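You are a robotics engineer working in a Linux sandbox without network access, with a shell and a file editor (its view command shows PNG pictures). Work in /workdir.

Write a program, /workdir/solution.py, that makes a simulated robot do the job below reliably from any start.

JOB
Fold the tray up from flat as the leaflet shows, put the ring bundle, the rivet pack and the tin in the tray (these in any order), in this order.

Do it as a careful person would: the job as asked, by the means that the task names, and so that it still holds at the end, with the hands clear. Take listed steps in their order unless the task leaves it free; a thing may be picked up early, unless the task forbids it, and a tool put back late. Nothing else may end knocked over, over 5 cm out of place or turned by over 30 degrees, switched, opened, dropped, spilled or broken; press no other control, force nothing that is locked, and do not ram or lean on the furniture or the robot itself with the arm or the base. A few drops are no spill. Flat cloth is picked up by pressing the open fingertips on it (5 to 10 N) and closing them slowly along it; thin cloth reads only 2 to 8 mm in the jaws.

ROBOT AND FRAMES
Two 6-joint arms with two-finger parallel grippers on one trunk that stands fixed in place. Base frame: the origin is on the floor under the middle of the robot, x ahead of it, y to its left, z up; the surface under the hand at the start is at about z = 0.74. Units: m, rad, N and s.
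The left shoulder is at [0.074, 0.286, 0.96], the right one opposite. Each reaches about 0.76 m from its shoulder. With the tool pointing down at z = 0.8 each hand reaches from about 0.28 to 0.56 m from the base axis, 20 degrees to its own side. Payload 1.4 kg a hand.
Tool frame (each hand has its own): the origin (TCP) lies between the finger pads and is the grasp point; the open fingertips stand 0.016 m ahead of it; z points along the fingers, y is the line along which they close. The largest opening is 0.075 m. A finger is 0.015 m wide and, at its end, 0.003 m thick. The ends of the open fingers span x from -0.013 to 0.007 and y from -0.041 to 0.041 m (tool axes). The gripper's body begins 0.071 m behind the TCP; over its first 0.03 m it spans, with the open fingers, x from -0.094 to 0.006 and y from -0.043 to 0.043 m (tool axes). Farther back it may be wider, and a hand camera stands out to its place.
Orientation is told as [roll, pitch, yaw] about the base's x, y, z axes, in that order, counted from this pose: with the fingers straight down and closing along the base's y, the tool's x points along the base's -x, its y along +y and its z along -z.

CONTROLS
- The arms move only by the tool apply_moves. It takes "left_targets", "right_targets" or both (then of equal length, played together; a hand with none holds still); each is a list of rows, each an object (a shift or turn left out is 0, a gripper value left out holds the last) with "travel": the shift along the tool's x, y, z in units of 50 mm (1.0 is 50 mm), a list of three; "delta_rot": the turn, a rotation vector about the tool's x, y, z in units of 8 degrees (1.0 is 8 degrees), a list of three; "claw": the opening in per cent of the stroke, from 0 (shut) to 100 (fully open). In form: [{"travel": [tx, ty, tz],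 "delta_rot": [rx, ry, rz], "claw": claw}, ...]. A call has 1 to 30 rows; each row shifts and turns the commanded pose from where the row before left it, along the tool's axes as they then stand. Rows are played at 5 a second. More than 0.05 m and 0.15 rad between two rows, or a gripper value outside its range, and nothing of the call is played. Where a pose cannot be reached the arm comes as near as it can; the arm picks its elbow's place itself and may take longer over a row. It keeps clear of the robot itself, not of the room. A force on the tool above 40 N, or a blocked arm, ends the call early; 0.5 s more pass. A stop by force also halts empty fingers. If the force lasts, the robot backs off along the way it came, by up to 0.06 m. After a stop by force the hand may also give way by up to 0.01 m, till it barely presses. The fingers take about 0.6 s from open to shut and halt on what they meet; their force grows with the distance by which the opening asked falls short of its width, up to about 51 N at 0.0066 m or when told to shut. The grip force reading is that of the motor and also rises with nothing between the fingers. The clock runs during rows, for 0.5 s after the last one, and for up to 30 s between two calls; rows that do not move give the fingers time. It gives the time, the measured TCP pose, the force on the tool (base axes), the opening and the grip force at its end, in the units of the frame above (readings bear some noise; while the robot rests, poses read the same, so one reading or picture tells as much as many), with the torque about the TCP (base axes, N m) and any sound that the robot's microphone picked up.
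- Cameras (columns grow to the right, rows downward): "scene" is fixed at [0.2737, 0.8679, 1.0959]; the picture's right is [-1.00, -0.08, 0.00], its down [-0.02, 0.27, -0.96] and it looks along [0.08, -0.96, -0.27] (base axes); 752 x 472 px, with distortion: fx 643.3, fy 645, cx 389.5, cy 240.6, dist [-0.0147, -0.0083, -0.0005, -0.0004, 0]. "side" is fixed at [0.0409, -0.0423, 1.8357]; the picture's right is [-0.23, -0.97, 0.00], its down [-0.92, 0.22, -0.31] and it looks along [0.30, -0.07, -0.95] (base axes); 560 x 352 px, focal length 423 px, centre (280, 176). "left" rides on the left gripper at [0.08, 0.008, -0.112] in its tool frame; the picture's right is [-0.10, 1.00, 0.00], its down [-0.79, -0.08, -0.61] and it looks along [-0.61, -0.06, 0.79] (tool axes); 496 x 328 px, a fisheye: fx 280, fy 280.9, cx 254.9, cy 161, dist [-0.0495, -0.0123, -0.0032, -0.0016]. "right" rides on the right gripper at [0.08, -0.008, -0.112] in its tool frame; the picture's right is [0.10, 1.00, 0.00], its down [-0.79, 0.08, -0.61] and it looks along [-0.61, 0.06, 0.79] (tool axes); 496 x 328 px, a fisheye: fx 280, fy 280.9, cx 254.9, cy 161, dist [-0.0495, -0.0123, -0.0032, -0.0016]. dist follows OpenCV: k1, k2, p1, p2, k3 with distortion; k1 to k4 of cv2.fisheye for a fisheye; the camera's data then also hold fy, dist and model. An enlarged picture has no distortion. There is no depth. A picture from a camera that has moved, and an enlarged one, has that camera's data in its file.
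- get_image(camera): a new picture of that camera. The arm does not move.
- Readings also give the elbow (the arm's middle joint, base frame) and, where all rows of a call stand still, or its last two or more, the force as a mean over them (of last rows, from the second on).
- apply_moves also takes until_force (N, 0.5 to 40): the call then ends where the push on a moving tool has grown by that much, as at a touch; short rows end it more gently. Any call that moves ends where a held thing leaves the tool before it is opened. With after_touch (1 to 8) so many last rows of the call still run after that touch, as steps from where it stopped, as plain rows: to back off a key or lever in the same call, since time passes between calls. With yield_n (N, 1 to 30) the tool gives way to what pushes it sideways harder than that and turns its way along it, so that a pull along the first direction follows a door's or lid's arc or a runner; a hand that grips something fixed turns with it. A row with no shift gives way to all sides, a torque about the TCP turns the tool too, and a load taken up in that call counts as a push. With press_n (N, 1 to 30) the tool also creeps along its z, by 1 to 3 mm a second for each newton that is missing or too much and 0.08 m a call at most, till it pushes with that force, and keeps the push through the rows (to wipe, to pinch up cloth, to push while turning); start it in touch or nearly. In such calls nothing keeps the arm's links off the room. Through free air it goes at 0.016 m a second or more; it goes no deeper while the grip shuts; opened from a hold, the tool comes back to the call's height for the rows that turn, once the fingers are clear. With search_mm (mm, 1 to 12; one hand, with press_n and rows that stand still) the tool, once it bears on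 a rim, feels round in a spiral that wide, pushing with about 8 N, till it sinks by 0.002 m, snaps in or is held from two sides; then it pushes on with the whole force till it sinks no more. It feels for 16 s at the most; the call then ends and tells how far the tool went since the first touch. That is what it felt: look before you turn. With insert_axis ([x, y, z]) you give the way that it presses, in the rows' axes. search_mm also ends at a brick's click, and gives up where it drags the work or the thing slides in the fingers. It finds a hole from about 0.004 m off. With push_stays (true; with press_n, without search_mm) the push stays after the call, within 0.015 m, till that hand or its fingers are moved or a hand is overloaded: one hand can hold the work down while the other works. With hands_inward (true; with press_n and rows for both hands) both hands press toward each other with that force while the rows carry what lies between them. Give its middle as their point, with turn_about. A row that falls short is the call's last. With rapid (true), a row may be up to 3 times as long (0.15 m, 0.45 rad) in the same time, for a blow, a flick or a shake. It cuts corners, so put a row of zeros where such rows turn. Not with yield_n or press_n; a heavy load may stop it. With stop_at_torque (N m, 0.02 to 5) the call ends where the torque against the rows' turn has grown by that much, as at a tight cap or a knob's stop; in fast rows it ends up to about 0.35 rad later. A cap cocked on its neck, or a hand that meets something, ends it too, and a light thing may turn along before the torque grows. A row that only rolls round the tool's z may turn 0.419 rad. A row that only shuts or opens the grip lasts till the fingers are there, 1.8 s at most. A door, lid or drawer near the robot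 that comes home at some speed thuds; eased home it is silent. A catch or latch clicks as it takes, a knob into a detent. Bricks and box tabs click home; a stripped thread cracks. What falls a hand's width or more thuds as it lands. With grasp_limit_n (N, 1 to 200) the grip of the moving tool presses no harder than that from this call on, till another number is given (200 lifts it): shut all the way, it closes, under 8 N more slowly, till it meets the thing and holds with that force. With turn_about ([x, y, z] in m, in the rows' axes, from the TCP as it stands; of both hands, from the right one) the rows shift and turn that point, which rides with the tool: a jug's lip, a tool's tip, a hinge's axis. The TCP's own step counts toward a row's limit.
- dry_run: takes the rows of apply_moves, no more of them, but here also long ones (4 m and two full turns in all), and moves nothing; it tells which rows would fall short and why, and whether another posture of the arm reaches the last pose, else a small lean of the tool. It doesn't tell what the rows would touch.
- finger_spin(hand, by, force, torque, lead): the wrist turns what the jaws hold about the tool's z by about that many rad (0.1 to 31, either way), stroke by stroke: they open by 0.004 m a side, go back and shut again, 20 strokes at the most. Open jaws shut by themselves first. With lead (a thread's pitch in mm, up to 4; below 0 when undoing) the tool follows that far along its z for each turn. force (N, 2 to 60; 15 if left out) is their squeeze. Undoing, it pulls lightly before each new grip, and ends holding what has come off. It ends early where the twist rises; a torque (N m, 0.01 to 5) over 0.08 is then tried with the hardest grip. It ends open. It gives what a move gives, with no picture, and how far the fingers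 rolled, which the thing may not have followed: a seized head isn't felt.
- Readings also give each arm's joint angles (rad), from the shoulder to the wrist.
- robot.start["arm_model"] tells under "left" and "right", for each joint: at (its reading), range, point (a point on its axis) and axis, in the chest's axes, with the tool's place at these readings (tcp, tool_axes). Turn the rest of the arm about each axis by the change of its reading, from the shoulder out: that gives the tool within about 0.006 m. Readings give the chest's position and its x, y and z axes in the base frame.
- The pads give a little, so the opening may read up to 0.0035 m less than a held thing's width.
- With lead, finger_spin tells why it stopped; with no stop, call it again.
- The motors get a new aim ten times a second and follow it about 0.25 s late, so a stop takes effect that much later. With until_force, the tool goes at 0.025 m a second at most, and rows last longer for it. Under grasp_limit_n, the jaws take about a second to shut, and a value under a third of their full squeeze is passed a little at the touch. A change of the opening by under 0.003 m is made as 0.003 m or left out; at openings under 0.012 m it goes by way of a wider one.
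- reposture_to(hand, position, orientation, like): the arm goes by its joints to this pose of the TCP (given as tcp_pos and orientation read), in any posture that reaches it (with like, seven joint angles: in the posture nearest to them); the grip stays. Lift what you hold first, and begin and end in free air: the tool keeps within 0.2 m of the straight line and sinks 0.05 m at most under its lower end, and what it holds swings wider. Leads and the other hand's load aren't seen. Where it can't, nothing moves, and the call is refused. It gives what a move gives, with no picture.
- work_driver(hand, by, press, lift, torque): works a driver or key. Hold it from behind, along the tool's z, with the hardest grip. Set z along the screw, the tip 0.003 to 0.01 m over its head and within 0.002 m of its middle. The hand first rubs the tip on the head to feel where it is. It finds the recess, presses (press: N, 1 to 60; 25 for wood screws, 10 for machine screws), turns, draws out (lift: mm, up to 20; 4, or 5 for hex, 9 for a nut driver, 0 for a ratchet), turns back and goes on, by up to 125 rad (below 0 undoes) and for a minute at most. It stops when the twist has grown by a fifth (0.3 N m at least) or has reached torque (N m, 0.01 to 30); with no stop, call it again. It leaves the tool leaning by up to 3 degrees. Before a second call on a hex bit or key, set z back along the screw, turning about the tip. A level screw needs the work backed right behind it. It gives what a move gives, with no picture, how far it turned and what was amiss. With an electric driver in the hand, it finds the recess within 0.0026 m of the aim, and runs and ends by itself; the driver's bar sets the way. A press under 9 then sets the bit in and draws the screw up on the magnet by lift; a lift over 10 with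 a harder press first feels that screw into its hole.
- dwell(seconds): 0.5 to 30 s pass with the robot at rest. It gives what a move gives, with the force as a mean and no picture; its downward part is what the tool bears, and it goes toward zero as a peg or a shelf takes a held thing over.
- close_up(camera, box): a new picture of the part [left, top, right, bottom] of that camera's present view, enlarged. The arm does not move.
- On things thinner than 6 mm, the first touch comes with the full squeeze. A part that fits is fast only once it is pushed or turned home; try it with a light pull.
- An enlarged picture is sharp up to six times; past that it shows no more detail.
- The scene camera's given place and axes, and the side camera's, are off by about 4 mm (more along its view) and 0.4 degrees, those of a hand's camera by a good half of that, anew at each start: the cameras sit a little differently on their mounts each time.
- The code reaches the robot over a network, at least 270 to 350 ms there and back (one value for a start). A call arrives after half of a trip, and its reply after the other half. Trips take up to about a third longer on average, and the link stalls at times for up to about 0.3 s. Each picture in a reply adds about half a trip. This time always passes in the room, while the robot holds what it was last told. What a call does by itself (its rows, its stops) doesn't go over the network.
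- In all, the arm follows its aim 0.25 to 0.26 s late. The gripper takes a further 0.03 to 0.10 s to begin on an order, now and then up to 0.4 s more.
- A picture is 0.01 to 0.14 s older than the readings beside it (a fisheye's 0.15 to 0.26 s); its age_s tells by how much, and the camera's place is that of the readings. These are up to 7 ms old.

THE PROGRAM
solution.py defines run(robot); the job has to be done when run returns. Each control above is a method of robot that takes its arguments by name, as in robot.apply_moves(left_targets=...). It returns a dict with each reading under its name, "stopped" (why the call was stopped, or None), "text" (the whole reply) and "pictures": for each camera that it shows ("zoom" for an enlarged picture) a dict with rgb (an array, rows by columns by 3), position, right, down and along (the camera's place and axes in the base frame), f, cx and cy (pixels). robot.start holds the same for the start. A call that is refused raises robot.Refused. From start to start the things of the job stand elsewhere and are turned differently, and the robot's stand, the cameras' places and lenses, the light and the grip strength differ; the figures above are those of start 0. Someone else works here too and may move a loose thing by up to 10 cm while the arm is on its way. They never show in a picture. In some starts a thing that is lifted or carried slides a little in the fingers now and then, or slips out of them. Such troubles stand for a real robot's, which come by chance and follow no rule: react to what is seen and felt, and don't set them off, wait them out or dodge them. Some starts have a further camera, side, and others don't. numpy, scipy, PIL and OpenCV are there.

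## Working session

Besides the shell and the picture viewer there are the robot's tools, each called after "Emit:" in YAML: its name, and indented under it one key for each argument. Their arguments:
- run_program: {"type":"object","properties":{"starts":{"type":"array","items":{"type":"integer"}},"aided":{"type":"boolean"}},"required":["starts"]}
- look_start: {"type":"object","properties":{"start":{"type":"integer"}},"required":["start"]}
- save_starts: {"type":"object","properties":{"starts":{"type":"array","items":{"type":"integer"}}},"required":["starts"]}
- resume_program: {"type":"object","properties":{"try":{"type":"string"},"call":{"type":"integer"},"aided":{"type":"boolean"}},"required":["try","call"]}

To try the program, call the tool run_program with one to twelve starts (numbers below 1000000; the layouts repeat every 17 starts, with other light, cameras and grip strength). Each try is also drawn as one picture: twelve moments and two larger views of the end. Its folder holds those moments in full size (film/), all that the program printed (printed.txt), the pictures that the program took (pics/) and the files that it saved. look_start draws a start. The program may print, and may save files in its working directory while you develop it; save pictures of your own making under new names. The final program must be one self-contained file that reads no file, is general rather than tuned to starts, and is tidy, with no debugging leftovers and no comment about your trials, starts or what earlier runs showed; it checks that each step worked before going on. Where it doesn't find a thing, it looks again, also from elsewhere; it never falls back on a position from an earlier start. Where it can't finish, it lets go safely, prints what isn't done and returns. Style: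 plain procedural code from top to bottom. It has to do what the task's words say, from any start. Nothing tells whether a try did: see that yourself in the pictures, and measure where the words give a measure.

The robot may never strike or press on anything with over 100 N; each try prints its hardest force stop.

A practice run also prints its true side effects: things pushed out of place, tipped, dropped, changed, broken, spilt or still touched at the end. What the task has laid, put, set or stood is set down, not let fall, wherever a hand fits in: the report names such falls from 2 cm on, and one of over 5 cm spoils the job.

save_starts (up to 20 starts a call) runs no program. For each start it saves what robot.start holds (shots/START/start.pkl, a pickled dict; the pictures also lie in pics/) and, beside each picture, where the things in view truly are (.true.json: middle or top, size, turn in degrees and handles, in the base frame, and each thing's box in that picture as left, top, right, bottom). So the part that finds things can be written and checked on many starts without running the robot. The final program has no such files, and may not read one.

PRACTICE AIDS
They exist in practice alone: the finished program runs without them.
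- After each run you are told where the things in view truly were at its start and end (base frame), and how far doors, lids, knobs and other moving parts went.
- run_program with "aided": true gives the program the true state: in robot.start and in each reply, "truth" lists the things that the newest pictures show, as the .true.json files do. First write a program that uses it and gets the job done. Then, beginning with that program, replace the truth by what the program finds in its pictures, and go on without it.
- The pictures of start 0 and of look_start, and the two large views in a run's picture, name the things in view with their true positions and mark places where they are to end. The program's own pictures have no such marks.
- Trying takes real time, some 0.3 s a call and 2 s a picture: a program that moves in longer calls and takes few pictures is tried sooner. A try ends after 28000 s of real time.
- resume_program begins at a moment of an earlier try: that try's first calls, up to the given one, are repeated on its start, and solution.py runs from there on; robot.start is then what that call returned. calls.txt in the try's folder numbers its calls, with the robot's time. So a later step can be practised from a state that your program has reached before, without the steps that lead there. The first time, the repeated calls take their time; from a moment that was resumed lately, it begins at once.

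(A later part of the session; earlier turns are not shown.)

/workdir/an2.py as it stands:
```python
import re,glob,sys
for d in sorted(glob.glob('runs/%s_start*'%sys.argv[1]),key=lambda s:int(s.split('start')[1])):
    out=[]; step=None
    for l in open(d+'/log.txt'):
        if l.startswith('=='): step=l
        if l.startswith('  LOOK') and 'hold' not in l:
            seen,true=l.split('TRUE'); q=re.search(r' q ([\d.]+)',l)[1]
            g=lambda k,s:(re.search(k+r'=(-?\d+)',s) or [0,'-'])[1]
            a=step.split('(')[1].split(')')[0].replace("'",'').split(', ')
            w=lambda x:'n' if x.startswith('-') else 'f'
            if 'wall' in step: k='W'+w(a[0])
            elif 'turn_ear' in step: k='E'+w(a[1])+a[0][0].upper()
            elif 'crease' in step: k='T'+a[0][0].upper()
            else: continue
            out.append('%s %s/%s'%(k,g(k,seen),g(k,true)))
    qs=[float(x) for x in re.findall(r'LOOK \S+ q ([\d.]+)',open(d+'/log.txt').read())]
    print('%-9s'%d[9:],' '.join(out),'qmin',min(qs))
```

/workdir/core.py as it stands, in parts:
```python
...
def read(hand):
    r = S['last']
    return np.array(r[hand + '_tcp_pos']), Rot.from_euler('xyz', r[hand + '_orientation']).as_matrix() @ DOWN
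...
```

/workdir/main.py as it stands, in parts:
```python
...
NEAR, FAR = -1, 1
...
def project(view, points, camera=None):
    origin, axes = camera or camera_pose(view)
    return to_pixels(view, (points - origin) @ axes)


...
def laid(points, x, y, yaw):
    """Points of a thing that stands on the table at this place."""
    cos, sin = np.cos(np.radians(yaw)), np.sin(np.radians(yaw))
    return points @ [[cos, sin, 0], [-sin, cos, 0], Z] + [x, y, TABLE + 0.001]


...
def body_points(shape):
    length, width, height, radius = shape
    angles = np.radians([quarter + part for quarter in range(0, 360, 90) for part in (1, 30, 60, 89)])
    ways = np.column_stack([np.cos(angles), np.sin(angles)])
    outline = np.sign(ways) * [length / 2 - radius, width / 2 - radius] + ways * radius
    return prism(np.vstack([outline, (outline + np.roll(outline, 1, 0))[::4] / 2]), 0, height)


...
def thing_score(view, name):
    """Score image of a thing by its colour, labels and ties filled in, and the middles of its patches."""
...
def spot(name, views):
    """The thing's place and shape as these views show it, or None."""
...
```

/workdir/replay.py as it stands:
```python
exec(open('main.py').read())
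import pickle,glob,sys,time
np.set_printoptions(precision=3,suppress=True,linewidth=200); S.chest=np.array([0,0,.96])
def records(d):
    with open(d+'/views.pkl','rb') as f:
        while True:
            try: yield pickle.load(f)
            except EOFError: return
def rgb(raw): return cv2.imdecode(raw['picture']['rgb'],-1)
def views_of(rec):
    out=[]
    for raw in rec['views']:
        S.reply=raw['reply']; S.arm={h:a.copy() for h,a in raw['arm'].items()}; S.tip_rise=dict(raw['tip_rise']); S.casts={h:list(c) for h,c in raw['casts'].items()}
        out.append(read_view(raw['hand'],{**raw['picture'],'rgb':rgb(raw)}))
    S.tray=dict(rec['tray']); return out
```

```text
start 317: the program ran to its end; ended at 693 s after 300 calls; force stops 0; side effects: none; picture: runs/062_start317/film.png
truly, at the start (base frame, m): tray middle [0.363, 0.011, 0.741], turned -79.0 degrees; ring bundle middle [0.554, 0.272, 0.761], turned 127.0 degrees; tray inside top [0.367, 0.011, 0.742], turned -79.0 degrees; rivet pack middle [0.51, -0.345, 0.756], turned -109.0 degrees; tin middle [0.318, -0.252, 0.756], turned 106.0 degrees; tray right front ear middle [0.299, -0.132, 0.741], turned to 0.0 degrees (shut 90.0, open 0.0); tray left outer wall middle [0.337, 0.135, 0.741], turned to 0.0 degrees (shut 90.0, open 0.0); tray left wall top middle [0.332, 0.163, 0.741], turned to 0.0 degrees (shut 90.0, open 0.0); tray left front ear middle [0.249, 0.118, 0.741], turned to 0.0 degrees (shut 90.0, open 0.0); tray left inner wall middle [0.326, 0.19, 0.741], turned to 0.0 degrees (shut 90.0, open 0.0); tray right wall top middle [0.394, -0.141, 0.741], turned to 0.0 degrees (shut 90.0, open 0.0); tray right outer wall middle [0.388, -0.114, 0.741], turned to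 0.0 degrees (shut 90.0, open 0.0); tray right inner wall middle [0.399, -0.169, 0.741], turned to 0.0 degrees (shut 90.0, open 0.0); tray left back ear middle [0.426, 0.154, 0.741], turned to 0.0 degrees (shut 90.0, open 0.0); tray front wall middle [0.272, -0.008, 0.741], turned to 0.0 degrees (shut 90.0, open 0.0); tray back wall middle [0.453, 0.029, 0.741], turned to 0.0 degrees (shut 90.0, open 0.0)
truly, at the end (base frame, m): tray middle [0.394, -0.005, 0.741], turned -87.0 degrees; ring bundle middle [0.389, 0.048, 0.763], turned -175.0 degrees; tray inside top [0.398, -0.005, 0.742], turned -87.0 degrees; rivet pack middle [0.397, -0.054, 0.758], turned -177.0 degrees; tin middle [0.391, 0.003, 0.758], turned 170.0 degrees; tray left wall top middle [0.389, 0.093, 0.793], turned to 88.8 degrees (shut 90.0, open 0.0); tray left front ear middle [0.352, 0.091, 0.765], turned to 89.6 degrees (shut 90.0, open 0.0); tray right wall top middle [0.398, -0.104, 0.793], turned to 88.4 degrees (shut 90.0, open 0.0); tray left outer wall middle [0.389, 0.095, 0.767], turned to 89.5 degrees (shut 90.0, open 0.0); tray right front ear middle [0.362, -0.106, 0.765], turned to 89.6 degrees (shut 90.0, open 0.0); tray left inner wall middle [0.389, 0.09, 0.767], turned to 90.4 degrees (shut 90.0, open 0.0); tray right outer wall middle [0.399, -0.106, 0.767], turned to 89.5 degrees (shut 90.0, open 0.0); tray right inner wall middle [0.398, -0.101, 0.767], turned to 90.8 degrees (shut 90.0, open 0.0); tray left back ear middle [0.426, 0.095, 0.766], turned to 89.6 degrees (shut 90.0, open 0.0); tray right back ear middle [0.435, -0.102, 0.766], turned to 89.6 degrees (shut 90.0, open 0.0); tray front wall middle [0.328, -0.009, 0.767], turned to 89.9 degrees (shut 90.0,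 open 0.0)
truly, parts that move: tray right front ear turns from 90 (shut) to 0 (open) degrees: 0 at the start, -14.5 to 169.4 on the way, 89.6 at the end; tray left outer wall turns from 90 (shut) to 0 (open) degrees: 0 at the start, 0 to 90.5 on the way, 89.5 at the end; tray left wall top turns from 90 (shut) to 0 (open) degrees: 0 at the start, 0 to 131.6 on the way, 88.8 at the end; tray left front ear turns from 90 (shut) to 0 (open) degrees: 0 at the start, -14.5 to 168.4 on the way, 89.6 at the end; tray left inner wall turns from 90 (shut) to 0 (open) degrees: 0 at the start, 0 to 104.7 on the way, 90.4 at the end; tray right wall top turns from 90 (shut) to 0 (open) degrees: 0 at the start, 0 to 125.9 on the way, 88.4 at the end; tray right outer wall turns from 90 (shut) to 0 (open) degrees: 0 at the start, 0 to 90.5 on the way, 89.5 at the end; tray right inner wall turns from 90 (shut) to 0 (open) degrees: 0 at the start, 0 to 100.7 on the way, 90.8 at the end
The tray is folded and the three things are in it.

start 318: the program ran to its end; ended at 763 s after 331 calls; force stops 0; side effects: none; picture: runs/062_start318/film.png
truly, at the start (base frame, m): tray middle [0.388, 0.101, 0.741], turned 20.0 degrees; ring bundle middle [0.4, 0.445, 0.761], turned 48.0 degrees; tray inside top [0.386, 0.105, 0.742], turned 20.0 degrees; rivet pack middle [0.457, -0.263, 0.756], turned 93.0 degrees; tin middle [0.531, -0.059, 0.756], turned -35.0 degrees; tray left front ear middle [0.298, -0.027, 0.741], turned to 0.0 degrees (shut 90.0, open 0.0); tray left back ear middle [0.237, 0.144, 0.741], turned to 0.0 degrees (shut 90.0, open 0.0); tray back wall middle [0.357, 0.188, 0.741], turned to 0.0 degrees (shut 90.0, open 0.0); tray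 left outer wall middle [0.268, 0.059, 0.741], turned to 0.0 degrees (shut 90.0, open 0.0); tray front wall middle [0.419, 0.015, 0.741], turned to 0.0 degrees (shut 90.0, open 0.0); tray left wall top middle [0.241, 0.049, 0.741], turned to 0.0 degrees (shut 90.0, open 0.0); tray left inner wall middle [0.215, 0.04, 0.741], turned to 0.0 degrees (shut 90.0, open 0.0); tray right back ear middle [0.477, 0.23, 0.741], turned to 0.0 degrees (shut 90.0, open 0.0); tray right outer wall middle [0.507, 0.144, 0.741], turned to 0.0 degrees (shut 90.0, open 0.0); tray right wall top middle [0.534, 0.154, 0.741], turned to 0.0 degrees (shut 90.0, open 0.0); tray right front ear middle [0.538, 0.059, 0.741], turned to 0.0 degrees (shut 90.0, open 0.0)
truly, at the end (base frame, m): tray middle [0.384, 0.005, 0.741], turned 89.0 degrees; ring bundle middle [0.381, 0.059, 0.763], turned 1.0 degrees; tray inside top [0.38, 0.005, 0.742], turned 89.0 degrees; rivet pack middle [0.382, -0.047, 0.758], turned -1.0 degrees; tin middle [0.382, 0.003, 0.758], turned 24.0 degrees; tray right wall top middle [0.386, 0.103, 0.793], turned to 88.7 degrees (shut 90.0, open 0.0); tray left wall top middle [0.382, -0.094, 0.793], turned to 89.0 degrees (shut 90.0, open 0.0); tray right back ear middle [0.349, 0.104, 0.766], turned to 89.6 degrees (shut 90.0, open 0.0); tray left back ear middle [0.345, -0.093, 0.766], turned to 89.6 degrees (shut 90.0, open 0.0); tray right outer wall middle [0.386, 0.106, 0.767], turned to 89.5 degrees (shut 90.0, open 0.0); tray left outer wall middle [0.382, -0.096, 0.767], turned to 89.5 degrees (shut 90.0, open 0.0); tray right inner wall middle [0.386, 0.1, 0.767], turned to 90.5 degrees (shut 90.0, open 0.0); tray left inner wall middle [0.382, -0.092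, 0.767], turned to 91.5 degrees (shut 90.0, open 0.0); tray right front ear middle [0.423, 0.102, 0.766], turned to 89.6 degrees (shut 90.0, open 0.0); tray left front ear middle [0.419, -0.095, 0.766], turned to 89.6 degrees (shut 90.0, open 0.0); tray back wall middle [0.318, 0.006, 0.767], turned to 89.8 degrees (shut 90.0, open 0.0)
truly, parts that move: tray left front ear turns from 90 (shut) to 0 (open) degrees: 0 at the start, -7.1 to 170.6 on the way, 89.6 at the end; tray left back ear turns from 90 (shut) to 0 (open) degrees: 0 at the start, -8.3 to 167.8 on the way, 89.6 at the end; tray back wall turns from 90 (shut) to 0 (open) degrees: 0 at the start, 0 to 141.7 on the way, 89.8 at the end; tray left outer wall turns from 90 (shut) to 0 (open) degrees: 0 at the start, 0 to 90.5 on the way, 89.5 at the end; tray front wall turns from 90 (shut) to 0 (open) degrees: 0 at the start, 0 to 141.1 on the way, 89.4 at the end; tray left wall top turns from 90 (shut) to 0 (open) degrees: 0 at the start, 0 to 130.2 on the way, 89 at the end; tray left inner wall turns from 90 (shut) to 0 (open) degrees: 0 at the start, 0 to 108.2 on the way, 91.5 at the end; tray right back ear turns from 90 (shut) to 0 (open) degrees: 0 at the start, -8.3 to 169.7 on the way, 89.6 at the end
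The tray is folded and the three things are in it.

start 319: the program ran to its end; ended at 733 s after 315 calls; force stops 0; side effects: none; picture: runs/062_start319/film.png
truly, at the start (base frame, m): tray middle [0.44, 0.003, 0.741], turned -91.0 degrees; ring bundle middle [0.335, 0.347, 0.761], turned -79.0 degrees; tray inside top [0.444, 0.003, 0.742], turned -91.0 degrees; rivet pack middle [0.609, -0.258, 0.756], turned -86.0 degrees; tin middle [0.34, -0.293, 0.756], turned 132.0 degrees; tray right front ear middle [0.347, -0.123, 0.741], turned to 0.0 degrees (shut 90.0, open 0.0); tray front wall middle [0.348, 0.005, 0.741], turned to 0.0 degrees (shut 90.0, open 0.0); tray right outer wall middle [0.438, -0.124, 0.741], turned to 0.0 degrees (shut 90.0, open 0.0); tray right wall top middle [0.437, -0.152, 0.741], turned to 0.0 degrees (shut 90.0, open 0.0); tray right inner wall middle [0.437, -0.18, 0.741], turned to 0.0 degrees (shut 90.0, open 0.0); tray left front ear middle [0.351, 0.132, 0.741], turned to 0.0 degrees (shut 90.0, open 0.0); tray right back ear middle [0.528, -0.126, 0.741], turned to 0.0 degrees (shut 90.0, open 0.0); tray left outer wall middle [0.442, 0.13, 0.741], turned to 0.0 degrees (shut 90.0, open 0.0); tray left wall top middle [0.442, 0.158, 0.741], turned to 0.0 degrees (shut 90.0, open 0.0); tray back wall middle [0.532, 0.002, 0.741], turned to 0.0 degrees (shut 90.0, open 0.0); tray left inner wall middle [0.443, 0.186, 0.741], turned to 0.0 degrees (shut 90.0, open 0.0)
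truly, at the end (base frame, m): tray middle [0.388, 0.003, 0.741], turned -90.0 degrees; ring bundle middle [0.387, 0.067, 0.763], turned -1.0 degrees; tray inside top [0.392, 0.003, 0.742], turned -90.0 degrees; rivet pack middle [0.386, -0.045, 0.758], turned 179.0 degrees; tin middle [0.385, 0.021, 0.758], turned -170.0 degrees; tray left wall top middle [0.388, 0.102, 0.793], turned to 88.4 degrees (shut 90.0, open 0.0); tray left front ear middle [0.351, 0.102, 0.766], turned to 89.6 degrees (shut 90.0, open 0.0); tray right wall top middle [0.387, -0.096, 0.793], turned to 88.5 degrees (shut 90.0, open 0.0); tray right front ear middle [0.351, -0.096, 0.766], turned to 89.6 degrees (shut 90.0, open 0.0); tray left outer wall middle [0.388, 0.104, 0.767], turned to 89.5 degrees (shut 90.0, open 0.0); tray left inner wall middle [0.388, 0.099, 0.767], turned to 90.8 degrees (shut 90.0, open 0.0); tray right outer wall middle [0.387, -0.098, 0.767], turned to 89.5 degrees (shut 90.0, open 0.0); tray right inner wall middle [0.387, -0.093, 0.767], turned to 90.7 degrees (shut 90.0, open 0.0); tray left back ear middle [0.425, 0.101, 0.766], turned to 89.6 degrees (shut 90.0, open 0.0); tray right back ear middle [0.424, -0.096, 0.766], turned to 89.6 degrees (shut 90.0, open 0.0); tray front wall middle [0.322, 0.003, 0.767], turned to 89.6 degrees (shut 90.0, open 0.0)
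truly, parts that move: tray right front ear turns from 90 (shut) to 0 (open) degrees: 0 at the start, -18.8 to 168.2 on the way, 89.6 at the end; tray front wall turns from 90 (shut) to 0 (open) degrees: 0 at the start, 0 to 146 on the way, 89.6 at the end; tray right outer wall turns from 90 (shut) to 0 (open) degrees: 0 at the start, -0.4 to 90.5 on the way, 89.5 at the end; tray right wall top turns from 90 (shut) to 0 (open) degrees: 0 at the start, 0 to 127.7 on the way, 88.5 at the end; tray right inner wall turns from 90 (shut) to 0 (open) degrees: 0 at the start, 0 to 99.1 on the way, 90.7 at the end; tray left front ear turns from 90 (shut) to 0 (open) degrees: 0 at the start, -18.8 to 167.7 on the way, 89.6 at the end; tray right back ear turns from 90 (shut) to 0 (open) degrees: 0 at the start, -12.8 to 170.7 on the way, 89.6 at the end; tray left outer wall turns from 90 (shut) to 0 (open) degrees: 0 at the start, 0 to 90.5 on the way, 89.5 at the end
The tray is folded and the three things are in it.
```

```bash
cd /workdir; python3 an2.py 062; for d in runs/062_*; do echo "$d"; grep '!!\|STOP' $d/log.txt | cut -c1-150; grep 'crease_top' $d/log.txt | grep -v '==\|LOOK' | awk 'NR%6==5' | cut -c1-75; done
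```

```text
start210  Wn 60/60 Wf 63/- Wn 83/83 Wf 82/- EfR 89/90 EnR 62/66 EfL 89/- EnL 62/66 TL 66/64 TR 50/62 qmin 0.77
start244  Wn 62/62 Wf 62/62 Wn 85/- Wf 83/84 EfR 89/91 EnR 62/66 EfL 89/91 EnL 62/65 TL 68/66 TR 43/67 qmin 0.73
start261  Wn 62/62 Wf 62/- Wn 87/89 Wf 82/- EfR 89/90 EnR 62/66 EfL 89/92 EnL 62/65 TL 69/67 TR 67/68 qmin 0.73
start306  Wn 62/62 Wf 63/63 Wn 84/85 Wf 83/- EfR 89/90 EnR 62/65 EfL 89/91 EnL 62/64 TL 67/65 TR 47/65 qmin 0.79
start308  Wn 63/62 Wf 61/62 Wn 83/83 Wf 84/85 EfR 89/90 EnR 62/66 EfL 89/89 EnL 62/67 TL 68/66 TR 62/65 qmin 0.81
start310  Wn 64/63 Wf 63/- Wn 84/84 Wf 84/84 EfR 89/91 EnR 62/64 EfL 89/90 EnL 62/63 TL 67/67 TR 66/67 qmin 0.79
start311  Wn 63/62 Wf 61/61 Wn 87/88 Wf 84/85 EfR 89/90 EnR 62/65 EfL 89/91 EnL 62/65 TL 68/65 TR 69/62 qmin 0.75
start314  Wn 63/62 Wf 62/- Wn 84/87 Wf 85/- EfR 89/90 EnR 62/64 EfL 89/91 EnL 62/64 TL 65/64 TR 65/65 qmin 0.78
start315  Wn 62/61 Wf 31/- Wf 62/63 Wn 82/- Wf 86/88 EfR 89/89 EnR 62/63 EfL 89/90 EnL 62/65 TL 68/65 TR 41/68 qmin 0.78
start317  Wn 62/62 Wf 62/63 Wn 84/84 Wf 84/85 EfR 89/90 EnR 62/65 EfL 89/90 EnL 62/65 TL 69/67 TR 51/64 qmin 0.78
start318  Wn 62/61 Wf 62/62 Wn 82/82 Wf 83/84 EfR 89/91 EnR 62/66 EfL 89/90 EnL 62/65 TL 68/67 TR 65/66 qmin 0.8
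start319  Wn 64/64 Wf 62/63 Wn 84/- Wf 85/86 EfR 89/91 EnR 62/65 EfL 89/91 EnL 62/64 TL 66/64 TR 63/66 qmin 0.78
runs/062_start210
 176 #90 raise_wall:1140  l[-100 80 26] F[1 -1 0] w75 e0 Wn=46 @389 -6 -3.0  STOP stopped in row 2 (right hand): the held thing left the tool; the com
 181 #92 raise_wall:1144  r[-59 -72 18] F[1 1 2] w6 e0 Wn=78 @399 -1 -4.0  STOP stopped in row 5 (right hand): the held thing left the tool; the comma
 247 #119 raise_wall:1145  r[73 -76 8] F[1 1 0] w6 e0 Wn=59 Wf=85 @399 -7 -4.0  STOP stopped in row 1 (right hand): the held thing left the tool; the 
 509 #234 seat_tabs:1314   l[2 95 29] F[1 0 1] w7 e0 Wn=89 Wf=87 EnL=90 EnR=66 EfL=90 EfR=90 OL=90 TL=89 IL=91 @391 -16 -3.0  STOP stopped in row 5 (l
 449 #209 crease_top:1271  l[2 112 38] F[3 0 1] w0 e5 Wn=86 EnL=81 EnR=66 E
 549 #255 crease_top:1271  r[4 -112 40] F[-0 -1 1] w0 e6 Wn=87 EnL=90 EnR=7
runs/062_start244
 183 #89 raise_wall:1144  r[-68 -78 8] F[-0 1 -0] w6 e0 Wn=82 @389 -10 -6.0  STOP stopped in row 5 (right hand): the held thing left the tool; the com
 254 #117 raise_wall:1146  r[70 -79 8] F[1 -0 -1] w6 e0 Wn=61 Wf=100 @389 -12 -3.0  STOP stopped in row 4 (right hand): the held thing left the tool; 
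 459 #204 crease_top:1271  l[5 111 38] F[-0 1 2] w0 e5 Wn=86 EnL=83 EnR=66 
 553 #244 crease_top:1271  r[4 -111 35] F[0 -1 2] w0 e3 Wn=87 EnL=90 EnR=84
runs/062_start261
!! SNAG clear_away the tin is not in the jaws
 207 #101 raise_wall:1144  r[-67 -77 8] F[-1 0 0] w6 e0 Wn=82 @392 -8 -6.0  STOP stopped in row 5 (right hand): the held thing left the tool; the comm
 209 #102 raise_wall:1144  r[-66 -77 7] F[-0 0 0] w6 e0 Wn=83 @392 -8 -6.0  STOP stopped in row 1 (right hand): the held thing left the tool; the comm
 488 #220 crease_top:1271  l[8 114 36] F[0 2 1] w0 e9 Wn=86 EnL=84 EnR=66 E
 598 #269 crease_top:1271  r[2 -111 34] F[-0 -0 1] w0 e3 Wn=87 EnL=90 EnR=8
runs/062_start306
 208 #95 raise_wall:1144  r[70 -77 8] F[1 -0 0] w6 e0 Wn=62 Wf=84 @383 1 2.0  STOP stopped in row 4 (right hand): the held thing left the tool; the co
 210 #96 raise_wall:1144  r[69 -78 7] F[-0 0 -0] w6 e0 Wn=62 Wf=84 @381 0 2.0  STOP stopped in row 1 (right hand): the held thing left the tool; the c
 478 #210 seat_tabs:1314   l[3 96 30] F[0 0 -0] w6 e0 Wn=88 Wf=84 EnL=90 EnR=65 EfL=90 EfR=90 OL=90 TL=73 IL=108 @389 -5 2.0  STOP stopped in row 3 (l
 596 #260 seat_tabs:1314   r[2 -96 28] F[0 -0 -1] w7 e0 Wn=89 EnL=90 EnR=90 EfL=90 EfR=90 OL=90 TL=88 IL=92 OR=90 TR=78 IR=103 @392 0 3.0  STOP stoppe
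 416 #185 crease_top:1271  l[2 113 38] F[-0 2 1] w0 e5 Wn=86 EnL=82 EnR=65 
 534 #235 crease_top:1271  r[5 -112 38] F[0 -1 1] w0 e5 Wn=86 EnL=90 EnR=82
runs/062_start308
 574 #258 seat_tabs:1314   r[4 -96 24] F[0 1 0] w7 e0 Wn=90 EnL=90 EnR=90 EfL=90 EfR=90 OL=90 TL=90 IL=90 OR=90 TR=89 IR=92 @377 -3 -1.0 HEARD click, 
 416 #193 crease_top:1271  l[3 112 35] F[-0 1 1] w0 e4 Wn=86 EnL=83 EnR=65 
 512 #233 crease_top:1271  r[3 -110 37] F[0 -2 1] w0 e3 Wn=87 EnL=90 EnR=83
runs/062_start310
!! NOT YET bring_blank_home
 536 #249 crease_top:1271  l[2 113 36] F[-1 2 1] w0 e4 Wn=87 EnL=84 EnR=64 
 636 #293 crease_top:1271  r[4 -113 34] F[1 -2 0] w0 e5 Wn=87 EnL=90 EnR=83
runs/062_start311
 468 #207 seat_tabs:1314   l[5 98 17] F[0 0 0] w6 e0 Wn=89 Wf=87 EnL=90 EnR=65 EfL=90 EfR=90 OL=90 TL=88 IL=92 @375 -9 -3.0 HEARD click, click STOP st
 570 #253 seat_tabs:1314   r[3 -97 27] F[-0 -0 0] w7 e0 Wn=91 EnL=90 EnR=90 EfL=90 EfR=90 OL=90 TL=88 IL=92 OR=90 TR=74 IR=104 @374 -6 -3.0  STOP stop
!! NOT YET put_in
 405 #182 crease_top:1271  l[4 113 35] F[0 1 1] w0 e5 Wn=86 EnL=83 EnR=65 E
 509 #228 crease_top:1271  r[5 -113 37] F[-0 -2 0] w0 e5 Wn=87 EnL=90 EnR=8
runs/062_start314
 496 #221 seat_tabs:1314   l[3 95 29] F[0 -0 0] w6 e0 Wn=89 Wf=86 EnL=90 EnR=64 EfL=90 EfR=90 OL=90 TL=76 IL=104 @431 -9 2.0  STOP stopped in row 3 (l
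 426 #192 crease_top:1271  l[4 112 40] F[-0 0 1] w0 e6 Wn=86 EnL=82 EnR=64 
 545 #246 crease_top:1271  r[4 -114 36] F[1 -2 -0] w0 e6 Wn=87 EnL=90 EnR=8
runs/062_start315
 214 #102 raise_wall:1138  r[95 -79 10] F[0 0 -1] w75 e0 Wn=60 Wf=51 @393 15 0.0  STOP stopped in row 3 (left hand): the force on the tool passed its 
!! SNAG raise_wall stopped in row 3 (left hand): the force on the tool passed its limit at 40 N (the readings are from after the stop); the commanded 
 255 #121 raise_wall:1145  r[67 -76 10] F[0 -0 1] w6 e0 Wn=60 Wf=83 @387 14 2.0  STOP stopped in row 1 (right hand): the held thing left the tool; the
 462 #213 crease_top:1271  l[5 112 36] F[0 2 1] w0 e5 Wn=86 EnL=82 EnR=63 E
 552 #253 crease_top:1271  r[3 -114 35] F[2 -2 1] w0 e6 Wn=87 EnL=90 EnR=84
runs/062_start317
 225 #106 raise_wall:1145  r[69 -78 8] F[0 -0 1] w6 e0 Wn=61 Wf=83 @393 -6 2.0  STOP stopped in row 1 (right hand): the held thing left the tool; the 
 429 #194 crease_top:1271  l[2 111 35] F[-0 2 1] w0 e3 Wn=86 EnL=84 EnR=65 
 522 #234 crease_top:1271  r[2 -113 37] F[-0 -2 2] w0 e5 Wn=87 EnL=90 EnR=8
runs/062_start318
 204 #98 raise_wall:1144  r[-65 -76 8] F[0 0 0] w6 e0 Wn=82 @395 5 -5.0  STOP stopped in row 5 (right hand): the held thing left the tool; the command
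 205 #99 raise_wall:1144  r[-64 -78 7] F[0 -0 -1] w6 e0 Wn=82 @395 4 -5.0  STOP stopped in row 1 (right hand): the held thing left the tool; the comma
 271 #124 raise_wall:1144  r[64 -78 8] F[0 1 1] w6 e0 Wn=60 Wf=82 @388 4 -5.0  STOP stopped in row 4 (right hand): the held thing left the tool; the c
 272 #125 raise_wall:1144  r[63 -79 8] F[0 1 1] w6 e0 Wn=60 Wf=82 @387 3 -4.0  STOP stopped in row 1 (right hand): the held thing left the tool; the c
 638 #283 seat_tabs:1314   r[7 -95 25] F[-0 1 -1] w6 e0 Wn=91 EnL=90 EnR=90 EfL=90 EfR=90 OL=90 TL=89 IL=90 OR=90 TR=76 IR=104 @385 5 -1.0  STOP stopp
 481 #216 crease_top:1271  l[4 113 34] F[-1 2 1] w0 e6 Wn=87 EnL=83 EnR=65 
 576 #257 crease_top:1271  r[3 -112 34] F[-0 -1 2] w0 e4 Wn=86 EnL=90 EnR=8
runs/062_start319
 438 #192 crease_top:1271  l[6 112 37] F[0 1 1] w0 e5 Wn=86 EnL=82 EnR=65 E
 533 #232 crease_top:1271  r[6 -111 36] F[-0 -2 1] w0 e4 Wn=86 EnL=90 EnR=8
```

```bash
cd /workdir; grep -B14 -A22 'passed its limit' runs/062_start315/log.txt | head -60 | cut -c1-200; echo; sed -n '/== clear_away (.tin/,/== bring/p' runs/062_start261/log.txt | cut -c1-170
```

```text
== raise_wall (1,)  clock 170 call 88
 174 #89 raise_wall:1119  l[87 139 84] F[-2 0 0] w75 e1 | r[86 -140 85] F[-3 -1 0] w75 e1  @397 16 0.0  
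 176 #90 raise_wall:1120  l[87 82 15] F[-8 5 2] w75 e2 | r[87 -81 14] F[-2 -2 0] w75 e2  @397 16 0.0  
 179 #91 raise_wall:1123  l[88 83 2] F[-3 0 18] w75 e59  @397 16 0.0  
 185 #92 raise_wall:1125  l[87 83 2] F[-1 0 19] w66 e59  @399 16 0.0  
 188 #93 raise_wall:1126  r[86 -81 -0] F[3 2 19] w75 e84  @399 16 0.0  
 189 #94 raise_wall:1128  l[87 83 4] F[2 -0 19] w66 e59 Wf=5 @399 16 0.0  
 196 #95 raise_wall:1129  r[84 -81 1] F[1 2 18] w68 e83 Wf=5 @399 16 0.0  
 198 #96 raise_wall:1130  l[86 80 8] F[5 -0 -1] w75 e1 Wf=5 @399 16 0.0  
 199 #97 raise_wall:1131  r[78 -81 8] F[2 0 20] w67 e104 Wf=23 @399 16 0.0  
 202 #98 raise_wall:1133  l[87 81 3] F[-1 1 18] w75 e57 Wf=23 @399 16 0.0  
 208 #99 raise_wall:1135  l[83 81 2] F[-2 0 20] w67 e55 Wf=23 @399 16 0.0  
 211 #100 raise_wall:1136  r[94 -79 9] F[-8 -3 2] w75 e2 Wf=23 @399 16 0.0  
 213 #101 raise_wall:1137  l[75 81 13] F[-2 1 17] w56 e91 Wn=61 Wf=59 @399 16 0.0  
 214 #102 raise_wall:1138  r[95 -79 10] F[0 0 -1] w75 e0 Wn=60 Wf=51 @393 15 0.0  STOP stopped in row 3 (left hand): the force on the tool passed its limit at 40 N (the readings are from after the sto
!! SNAG raise_wall stopped in row 3 (left hand): the force on the tool passed its limit at 40 N (the readings are from after the stop); the commanded pose is now the measured one
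 216 #103 back_off:304     l[89 78 22] F[1 1 2] w75 e9 Wf=26 @391 14 1.0  
 218 #104 back_off:307     l[53 94 108] F[-0 0 -1] w75 e7 Wf=26 @390 14 1.0  
 220 #105 back_off:304     r[95 -79 10] F[-1 -0 0] w75 e0 Wf=26 @390 14 1.0  
 222 #106 back_off:307     r[88 -107 95] F[-2 0 -2] w75 e6 Wf=26 @390 14 1.0  
 225 #107 park:285         l[-16 194 139] F[0 -1 -0] w33 e3 | r[3 -189 137] F[-4 -2 -2] w33 e3 Wn=60 @390 14 1.0  
 226 #108 park:285         l[-13 192 138] F[0 1 1] w15 e2 | r[4 -187 139] F[4 0 1] w15 e1 Wn=60 @390 14 1.0  
  LOOK persist:1345 q 0.80 0.80 0.80 384 -4 -2.8 Wn=60 Wf=31 EfL=-2 EfR=-3 OL=-2 TL=4  TRUE 390 14 1.0 Wn=60
== raise_wall (1,)  clock 226 call 110
 230 #111 raise_wall:1119  l[84 140 85] F[-9 3 0] w75 e2 | r[86 -141 89] F[-3 -0 -0] w75 e4 Wf=26 @390 14 1.0  
 232 #112 raise_wall:1120  l[87 82 15] F[-2 0 0] w75 e3 | r[88 -78 16] F[1 -1 1] w75 e4 Wf=26 @390 14 1.0  
 235 #113 raise_wall:1133  l[87 81 3] F[-1 0 20] w75 e56 Wf=26 @390 14 1.0  
 241 #114 raise_wall:1135  l[82 82 2] F[-1 -0 18] w61 e54 Wf=26 @391 14 1.0  
 242 #115 raise_wall:1136  r[95 -79 12] F[-6 -2 1] w75 e4 Wf=26 @391 14 1.0  
 244 #116 raise_wall:1137  l[75 83 12] F[2 -1 14] w49 e91 Wn=60 Wf=57 @389 14 1.0  
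 246 #117 raise_wall:1138  r[94 -79 5] F[0 0 10] w75 e47 Wn=60 Wf=53 @386 13 1.0  
 248 #118 raise_wall:1139  r[74 -77 5] F[-3 -1 10] w37 e51 Wf=53 @386 13 1.0  
 252 #119 raise_wall:1140  l[40 191 130] F[4 -1 0] w75 e2 Wn=60 Wf=53 @386 13 2.0  
 254 #120 raise_wall:1144  r[64 -79 7] F[-0 -1 7] w2 e33 Wn=60 Wf=88 @388 12 1.0  
 255 #121 raise_wall:1145  r[67 -76 10] F[0 -0 1] w6 e0 Wn=60 Wf=83 @387 14 2.0  STOP stopped in row 1 (right hand): the held thing left the tool; the commanded pose is now the measured one
 258 #122 raise_wall:1145  r[63 -76 8] F[-1 1 10] w6 e51 Wn=60 Wf=119 @388 14 2.0  
 260 #123 raise_wall:1146  r[66 -78 6] F[-5 -2 9] w6 e34 Wn=60 Wf=85 @388 13 2.0  
 262 #124 raise_wall:1147  r[77 -82 9] F[-2 -0 0] w40 e3 Wn=60 Wf=63 @385 14 1.0  

== clear_away ('tin',)  clock 44 call 25
  47 #26 go_over:843      r[362 -279 88] F[2 -1 -1] w74 e2  @487 170 -37.0  
  SPOT tin 1 382 -265 83.5 m0.82  true 365 -280 141.0 tilt 0
  50 #28 shift:879        r[382 -265 12] F[0 -0 1] w74 e2  @487 170 -37.0  
  56 #29 shift:880        r[381 -266 11] F[1 0 0] w0 e2  @487 170 -37.0  
!! SNAG clear_away the tin is not in the jaws
  58 #30 back_off:304     r[381 -266 11] F[-1 -0 -1] w30 e0  @487 170 -37.0  
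  61 #31 back_off:307     r[373 -270 105] F[-0 1 -1] w30 e5  @487 170 -37.0  
== clear_away ('tin',)  clock 61 call 31
  SPOT tin 2 334 -194 161.8 m0.78  true 323 -209 140.0 tilt 0
  64 #34 go_over:843      r[323 -200 84] F[-1 -1 -1] w75 e3  @487 170 -37.0  
  65 #35 go_over:843      r[322 -200 87] F[-1 -1 0] w75 e1  @487 170 -37.0  
  SPOT tin 1 334 -196 29.5 m0.82  true 323 -209 140.0 tilt 0
  69 #37 shift:879        r[335 -196 16] F[0 0 -0] w75 e6  @487 170 -37.0  
  73 #38 shift:880        r[335 -197 15] F[-1 0 -1] w48 e4  @487 170 -37.0  
  76 #39 shift:884        r[308 -321 28] F[1 0 -2] w48 e3  @487 170 -37.0  
  78 #40 shift:891        r[309 -320 15] F[0 0 0] w48 e4  @487 170 -37.0  
  80 #41 shift:901        r[310 -320 15] F[0 -0 -1] w59 e4  @487 170 -37.0  
  82 #42 shift:902        r[308 -319 92] F[-0 -0 -3] w59 e3  @487 170 -37.0  
  SPOT tin 1 311 -318 42.4 m0.83  true 293 -328 140.0 tilt 0
== bring_blank_home ()  clock 82 call 43
```

```bash
cd /workdir; sed -n '/== bring_blank/,/== raise_wall/p' runs/062_start310/log.txt | grep -v views_from | cut -c1-170 | sed 's/l\[[-0-9. ]*\] r\[[-0-9. ]*\] cpu/cpu/'; sed -n '/== put_in/,$p' runs/062_start311/log.txt | sed 's/ W[nf]=.*@/ @/; s/ Wn=.*TRUE/ TRUE/; s/ [WEOTI][nfLR]*=[-0-9]*//g' | cut -c1-150
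```

```text
== bring_blank_home ()  clock 82 call 44
  CAL 2 298 -43 48.4 true 308 -41 48.0 cpu 1.2
  92 #48 drag_blank:1038  l[301 82 81] F[1 -0 1] w0 e1 | r[294 -167 80] F[2 0 -0] w0 e2  @308 -41 48.0  
  95 #49 drag_blank:1039  l[295 88 3] F[-0 0 8] w0 e14 | r[291 -168 5] F[-1 -1 11] w0 e15  @308 -41 48.0  
 100 #50 drag_blank:1047  l[428 100 2] F[-7 2 8] w0 e24 | r[286 -116 5] F[-2 -6 11] w0 e21  @363 -11 21.0  
 101 #51 drag_blank:1051  l[450 95 2] F[-5 2 7] w0 e22 | r[285 -102 5] F[1 -4 10] w0 e22  @373 -5 15.0  
 102 #52 drag_blank:1051  l[449 93 2] F[-0 1 8] w0 e20 | r[285 -102 5] F[2 -4 11] w0 e22  @373 -5 15.0  
 104 #53 drag_blank:1053  l[450 95 79] F[-2 2 -1] w0 e4 | r[286 -104 83] F[-1 -1 -2] w0 e3  @373 -4 15.0  
  CAL 2 361 -5 15.3 true 373 -4 15.0 cpu 0.9
 114 #57 drag_blank:1038  l[328 117 81] F[2 -1 -0] w0 e2 | r[394 -125 83] F[1 0 1] w0 e1  @373 -4 15.0  
 117 #58 drag_blank:1039  l[323 119 3] F[-1 1 8] w0 e16 | r[390 -128 5] F[-2 0 12] w0 e26  @373 -4 15.0  
 120 #59 drag_blank:1047  l[357 130 4] F[-6 -0 10] w0 e25 | r[387 -124 5] F[2 -0 8] w0 e43  @385 -1 9.0  
 122 #60 drag_blank:1051  l[380 131 3] F[-5 -0 10] w0 e24 | r[384 -125 5] F[3 0 7] w0 e47  @393 0 5.0  
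 123 #61 drag_blank:1051  l[380 131 3] F[-5 0 10] w0 e24 | r[383 -125 5] F[3 2 6] w0 e50  @393 0 5.0  
 125 #62 drag_blank:1053  l[379 132 81] F[-2 0 -3] w0 e3 | r[382 -127 82] F[1 1 -3] w0 e3  @393 0 5.0  
  CAL 2 382 -0 4.7 true 393 0 5.0 cpu 1.3
 133 #66 drag_blank:1038  l[373 126 82] F[2 -1 -0] w0 e2 | r[395 -122 85] F[1 -1 1] w0 e5  @393 0 5.0  
 136 #67 drag_blank:1039  l[365 129 4] F[-1 1 12] w0 e23 | r[388 -127 4] F[-2 -1 10] w0 e26  @393 0 5.0  
 139 #68 drag_blank:1047  l[367 131 4] F[-5 1 12] w0 e16 | r[386 -125 4] F[2 -1 9] w0 e44  @393 0 5.0  
 140 #69 drag_blank:1051  l[368 131 3] F[-5 1 12] w0 e21 | r[386 -125 5] F[4 -0 7] w0 e48  @393 0 5.0  
 142 #70 drag_blank:1051  l[370 131 3] F[-6 -0 11] w0 e27 | r[384 -126 5] F[4 0 6] w0 e51  @393 0 4.0  
 144 #71 drag_blank:1053  l[369 131 81] F[0 2 -3] w0 e2 | r[384 -127 81] F[-1 -1 -3] w0 e3  @393 0 4.0  
  CAL 2 382 -0 4.1 true 393 0 4.0 cpu 1.2
 150 #75 drag_blank:1038  l[375 124 85] F[0 1 1] w0 e4 | r[394 -123 85] F[0 0 1] w0 e5  @393 0 4.0  
 154 #76 drag_blank:1039  l[368 129 4] F[-2 1 11] w0 e24 | r[385 -126 5] F[3 0 9] w0 e25  @393 0 4.0  
 156 #77 drag_blank:1047  l[370 131 4] F[-5 1 11] w0 e16 | r[384 -126 4] F[2 0 9] w0 e42  @393 0 4.0  
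 158 #78 drag_blank:1051  l[370 131 4] F[-6 0 11] w0 e19 | r[383 -126 4] F[4 -1 7] w0 e46  @393 0 4.0  
 159 #79 drag_blank:1051  l[371 131 3] F[-6 1 12] w0 e25 | r[383 -126 4] F[4 1 7] w0 e49  @393 0 4.0  
 161 #80 drag_blank:1053  l[372 134 82] F[6 -4 -0] w0 e3 | r[382 -126 81] F[-1 -0 -1] w0 e4  @393 0 4.0  
  CAL 2 382 0 4.2 true 393 0 4.0 cpu 1.3
 168 #84 drag_blank:1038  l[374 126 83] F[0 0 0] w0 e2 | r[393 -124 82] F[-0 -1 1] w0 e2  @393 0 4.0  
 171 #85 drag_blank:1039  l[368 130 4] F[1 1 12] w0 e23 | r[387 -127 4] F[-2 -1 11] w0 e26  @393 0 4.0  
 174 #86 drag_blank:1047  l[369 132 4] F[-4 1 9] w0 e16 | r[386 -126 4] F[2 -1 9] w0 e43  @393 0 4.0  
 175 #87 drag_blank:1051  l[370 132 4] F[-5 1 12] w0 e19 | r[385 -126 5] F[4 -0 8] w0 e47  @393 0 4.0  
 176 #88 drag_blank:1051  l[370 133 4] F[-7 1 12] w0 e25 | r[384 -126 4] F[4 -0 7] w0 e50  @393 0 4.0  
 178 #89 drag_blank:1053  l[370 134 80] F[0 -0 -1] w0 e3 | r[385 -127 81] F[-0 0 -3] w0 e4  @393 0 4.0  
  CAL 2 382 0 4.1 true 393 0 4.0 cpu 1.8
 186 #93 drag_blank:1038  l[373 125 83] F[2 -0 0] w0 e1 | r[394 -124 84] F[1 0 -0] w0 e4  @393 0 4.0  
 188 #94 drag_blank:1039  l[367 130 4] F[-3 0 12] w0 e23 | r[386 -126 4] F[-1 -1 12] w0 e26  @393 0 4.0  
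 191 #95 drag_blank:1047  l[368 132 4] F[-4 1 10] w0 e16 | r[385 -126 4] F[2 0 8] w0 e42  @393 0 4.0  
 193 #96 drag_blank:1051  l[368 132 4] F[-5 1 11] w0 e19 | r[384 -126 5] F[2 2 8] w0 e46  @393 0 4.0  
 194 #97 drag_blank:1051  l[369 132 4] F[-7 2 13] w0 e26 | r[384 -126 4] F[4 -0 8] w0 e49  @393 0 4.0  
 196 #98 drag_blank:1053  l[369 133 82] F[-2 0 -2] w0 e2 | r[385 -127 82] F[0 1 -2] w0 e3  @392 1 4.0  
!! NOT YET bring_blank_home
== bring_blank_home ()  clock 196 call 98
  CAL 2 381 1 3.9 true 392 1 4.0 cpu 1.3
  CAL 12 381 -0 3.9 true 392 1 4.0 cpu 1.9
== raise_wall (-1,)  clock 220 call 119
== put_in ('ring bundle',)  clock 603 call 268
 607 #269 stand_aside:292  r[303 -329 178] F[1 -0 -0] w0 e3 @375 -5 -3.0  
 612 #270 go_over:843      l[527 250 94] F[-2 -1 0] w75 e4 @375 -5 -3.0  
  SPOT ring bundle 1 540 254 179.9 m0.83  true 533 250 174.0 tilt 0
 616 #272 shift:879        l[538 254 17] F[-2 0 0] w64 e4 @375 -5 -3.0  
 619 #273 shift:880        l[539 254 16] F[2 0 0] w35 e3 @375 -5 -3.0  
 624 #274 shift:884        l[385 52 84] F[0 0 -2] w35 e3 @375 -5 -3.0  
  LOOK follow_tray:909 q 1.00 382 -4 -2.7 TRUE 375 -5 -3.0
 627 #276 shift:891        l[384 51 18] F[-1 1 2] w35 e5 @375 -5 -3.0  
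 628 #277 shift:901        l[384 51 16] F[-2 0 1] w46 e3 @375 -5 -3.0  
 630 #278 shift:902        l[385 52 89] F[2 -1 -1] w46 e3 @375 -5 -3.0  
 635 #279 check_tray:984   l[384 26 132] F[-2 2 -1] w75 e2 @375 -5 -3.0  
  LOOK check_tray:986 q 1.00 382 -4 -2.9 TRUE 375 -5 -3.0
  SPOT ring bundle 1 - true 377 50 176.0 tilt 0
!! NOT YET put_in
== put_in ('ring bundle',)  clock 635 call 280
 642 #281 stand_aside:292  l[299 329 181] F[1 -0 0] w75 e2 @375 -5 -3.0  
 646 #282 check_tray:984   r[380 -31 129] F[-6 -7 -1] w75 e3 @375 -5 -3.0  
  LOOK check_tray:986 q 1.00 384 -2 -2.9 TRUE 375 -5 -3.0
  SPOT ring bundle 1 390 65 38.0 m0.57  true 377 50 176.0 tilt 0
  SPOT ring bundle 2 386 59 3.9 m0.56  true 377 50 176.0 tilt 0
== put_in ('rivet pack',)  clock 646 call 285
 651 #286 go_over:843      r[287 -294 89] F[2 1 -0] w75 e4 @375 -5 -3.0  
  SPOT rivet pack 1 292 -280 62.5 m0.94  true 279 -281 63.0 tilt 0
 654 #288 shift:879        r[295 -279 10] F[0 -0 2] w75 e3 @375 -5 -3.0  
 658 #289 shift:880        r[294 -279 9] F[0 0 -0] w44 e2 @375 -5 -3.0  
 662 #290 shift:884        r[380 -51 82] F[-0 -1 -1] w44 e3 @375 -5 -3.0  
  LOOK follow_tray:909 q 0.95 383 0 -2.6 TRUE 375 -5 -3.0
 666 #292 shift:891        r[379 -49 13] F[-0 0 0] w44 e3 @375 -5 -3.0  
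 668 #293 shift:901        r[379 -49 12] F[1 1 -0] w55 e2 @375 -5 -3.0  
 670 #294 shift:902        r[379 -50 89] F[2 1 -2] w55 e3 @375 -5 -3.0  
 674 #295 check_tray:984   r[381 -30 131] F[-2 -2 0] w75 e2 @375 -5 -3.0  
  LOOK check_tray:986 q 1.00 383 -0 -2.7 TRUE 375 -5 -3.0
  SPOT ring bundle 1 386 64 6.7 m0.77  true 377 50 176.0 tilt 0
  SPOT rivet pack 1 378 -49 177.7 m0.94  true 369 -54 177.0 tilt 0
== put_in ('tin',)  clock 674 call 296
 678 #297 go_over:843      r[368 -344 88] F[2 -1 0] w75 e2 @375 -5 -3.0  
  SPOT tin 1 386 -336 97.2 m0.84  true 370 -338 167.0 tilt 0
 682 #299 shift:879        r[386 -335 12] F[-1 0 2] w75 e1 @375 -5 -3.0  
 686 #300 shift:880        r[387 -334 11] F[-1 -1 1] w48 e1 @375 -5 -3.0  
 692 #301 shift:884        r[382 9 83] F[-2 -1 -1] w48 e2 @375 -5 -3.0  
  LOOK follow_tray:909 q 1.00 383 1 -2.5 TRUE 375 -5 -3.0
 696 #303 shift:891        r[382 12 15] F[0 0 2] w48 e5 @375 -5 -3.0  
 697 #304 shift:901        r[382 12 15] F[0 0 1] w59 e5 @375 -5 -3.0  
 699 #305 shift:902        r[381 10 88] F[-1 -1 -1] w59 e3 @375 -5 -3.0  
 701 #306 check_tray:984   r[378 -29 127] F[-0 -1 -2] w75 e4 @375 -5 -3.0  
  LOOK check_tray:986 q 1.00 385 -2 -3.1 TRUE 375 -5 -3.0
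  SPOT ring bundle 1 387 62 133.8 m0.52  true 377 50 176.0 tilt 0
  SPOT rivet pack 1 380 -51 177.7 m0.95  true 369 -54 177.0 tilt 0
  SPOT tin 1 383 10 11.1 m0.86  true 372 3 44.0 tilt 0
 706 #308 stand_aside:292  l[300 330 180] F[-0 -1 0] w75 e0 | r[306 -329 183] F[1 -1 1] w75 e6 @375 -5 -3.0  
 707 #309 stand_aside:292  r[299 -330 179] F[2 0 -1] w75 e2 @375 -5 -3.0  
END clock 707 real 2826 cpu 27 home 0.381
```

```bash
cd /workdir; cat > t17.py <<'E'
exec(open('replay.py').read())
d=sys.argv[1]; ims=[]
for rec in records(d):
    if rec['kind']=='spot' and rec['name']=='ring bundle' and rec['tray']['wall',FAR]>45:
        views=views_of(rec); s=spot('ring bundle',views)
        for v,raw in list(zip(views,rec['views']))[:1]:
            im=rgb(raw)[...,::-1].copy(); sc,_=thing_score(v,'ring bundle')
            if s: cv2.polylines(im,[cv2.convexHull(project(v,laid(body_points(s.shape),*s.place)).astype(np.int32))],True,(0,0,255),1)
            ims.append(np.hstack([im,cv2.cvtColor(((sc+1)*127).astype(np.uint8),cv2.COLOR_GRAY2BGR)]))
            print(s and (s.place,s.merit))
cv2.imwrite('pics/m.png',np.vstack([np.hstack(ims[i:i+2]) for i in range(0,len(ims)-1,2)]))
E
python3 t17.py runs/062_start311; for r in 055 061 062; do for d in runs/${r}_*; do echo -n "$(basename $d): "; sed -n '/== put_in/,$p' $d/log.txt | grep 'SPOT ring' | awk '{printf "%s ", ($5=="-")?"NONE":$8}'; echo; done; done
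```

```text
(array([ 0.54 ,  0.254, -0.067]), np.float64(0.8278230898230012))
None
(array([ 0.39 ,  0.065, 38.04 ]), np.float64(0.5748492244657234))
(array([0.386, 0.059, 3.942]), np.float64(0.5620941985234189))
(array([0.386, 0.064, 6.685]), np.float64(0.769980514943404))
(array([  0.387,   0.062, 133.832]), np.float64(0.5218787806353639))
055_start0: m0.84 m0.81 m0.78 m0.71 
055_start11: m0.86 m0.80 m0.71 m0.64 
055_start12: m0.83 m0.83 m0.79 m0.62 
055_start13: m0.80 m0.86 m0.85 m0.69 
055_start15: m0.81 m0.87 m0.81 m0.64 m0.59 
055_start2: m0.84 m0.82 m0.83 m0.72 
055_start3: m0.81 m0.83 m0.84 m0.66 
055_start4: m0.86 m0.83 m0.81 m0.67 
055_start5: m0.86 m0.83 m0.85 m0.77 
055_start7: m0.90 m0.85 m0.72 m0.69 
055_start8: m0.81 m0.80 m0.74 m0.64 
055_start9: m0.83 m0.85 m0.81 m0.82 m0.64 
061_start201: m0.82 m0.82 m0.84 m0.57 
061_start203: m0.86 m0.83 m0.74 m0.67 
061_start205: m0.84 m0.81 m0.58 m0.59 
061_start210: 
061_start214: m0.85 m0.82 m0.67 m0.60 
061_start228: m0.84 m0.84 m0.71 m0.69 
061_start235: m0.77 m0.81 m0.82 m0.72 
061_start239: m0.85 m0.84 m0.74 m0.69 
061_start241: m0.85 m0.81 m0.88 m0.80 
061_start244: 
061_start248: m0.87 m0.83 m0.71 m0.62 
061_start254: m0.84 m0.81 m0.76 m0.67 
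062_start210: m0.78 m0.84 m0.85 m0.79 
062_start244: m0.76 m0.82 m0.84 m0.66 
062_start261: m0.76 m0.83 m0.85 m0.61 
062_start306: m0.85 m0.81 m0.81 m0.76 
062_start308: m0.83 m0.83 m0.85 m0.78 
062_start310: m0.87 m0.81 m0.78 m0.70 
062_start311: m0.83 NONE m0.57 m0.56 m0.77 m0.52 
062_start314: m0.83 m0.80 m0.65 m0.61 
062_start315: m0.84 m0.83 m0.82 m0.77 m0.74 
062_start317: m0.86 m0.81 m0.71 m0.66 
062_start318: m0.85 m0.82 m0.82 m0.65 
062_start319: m0.86 m0.82 m0.67 m0.60 
```

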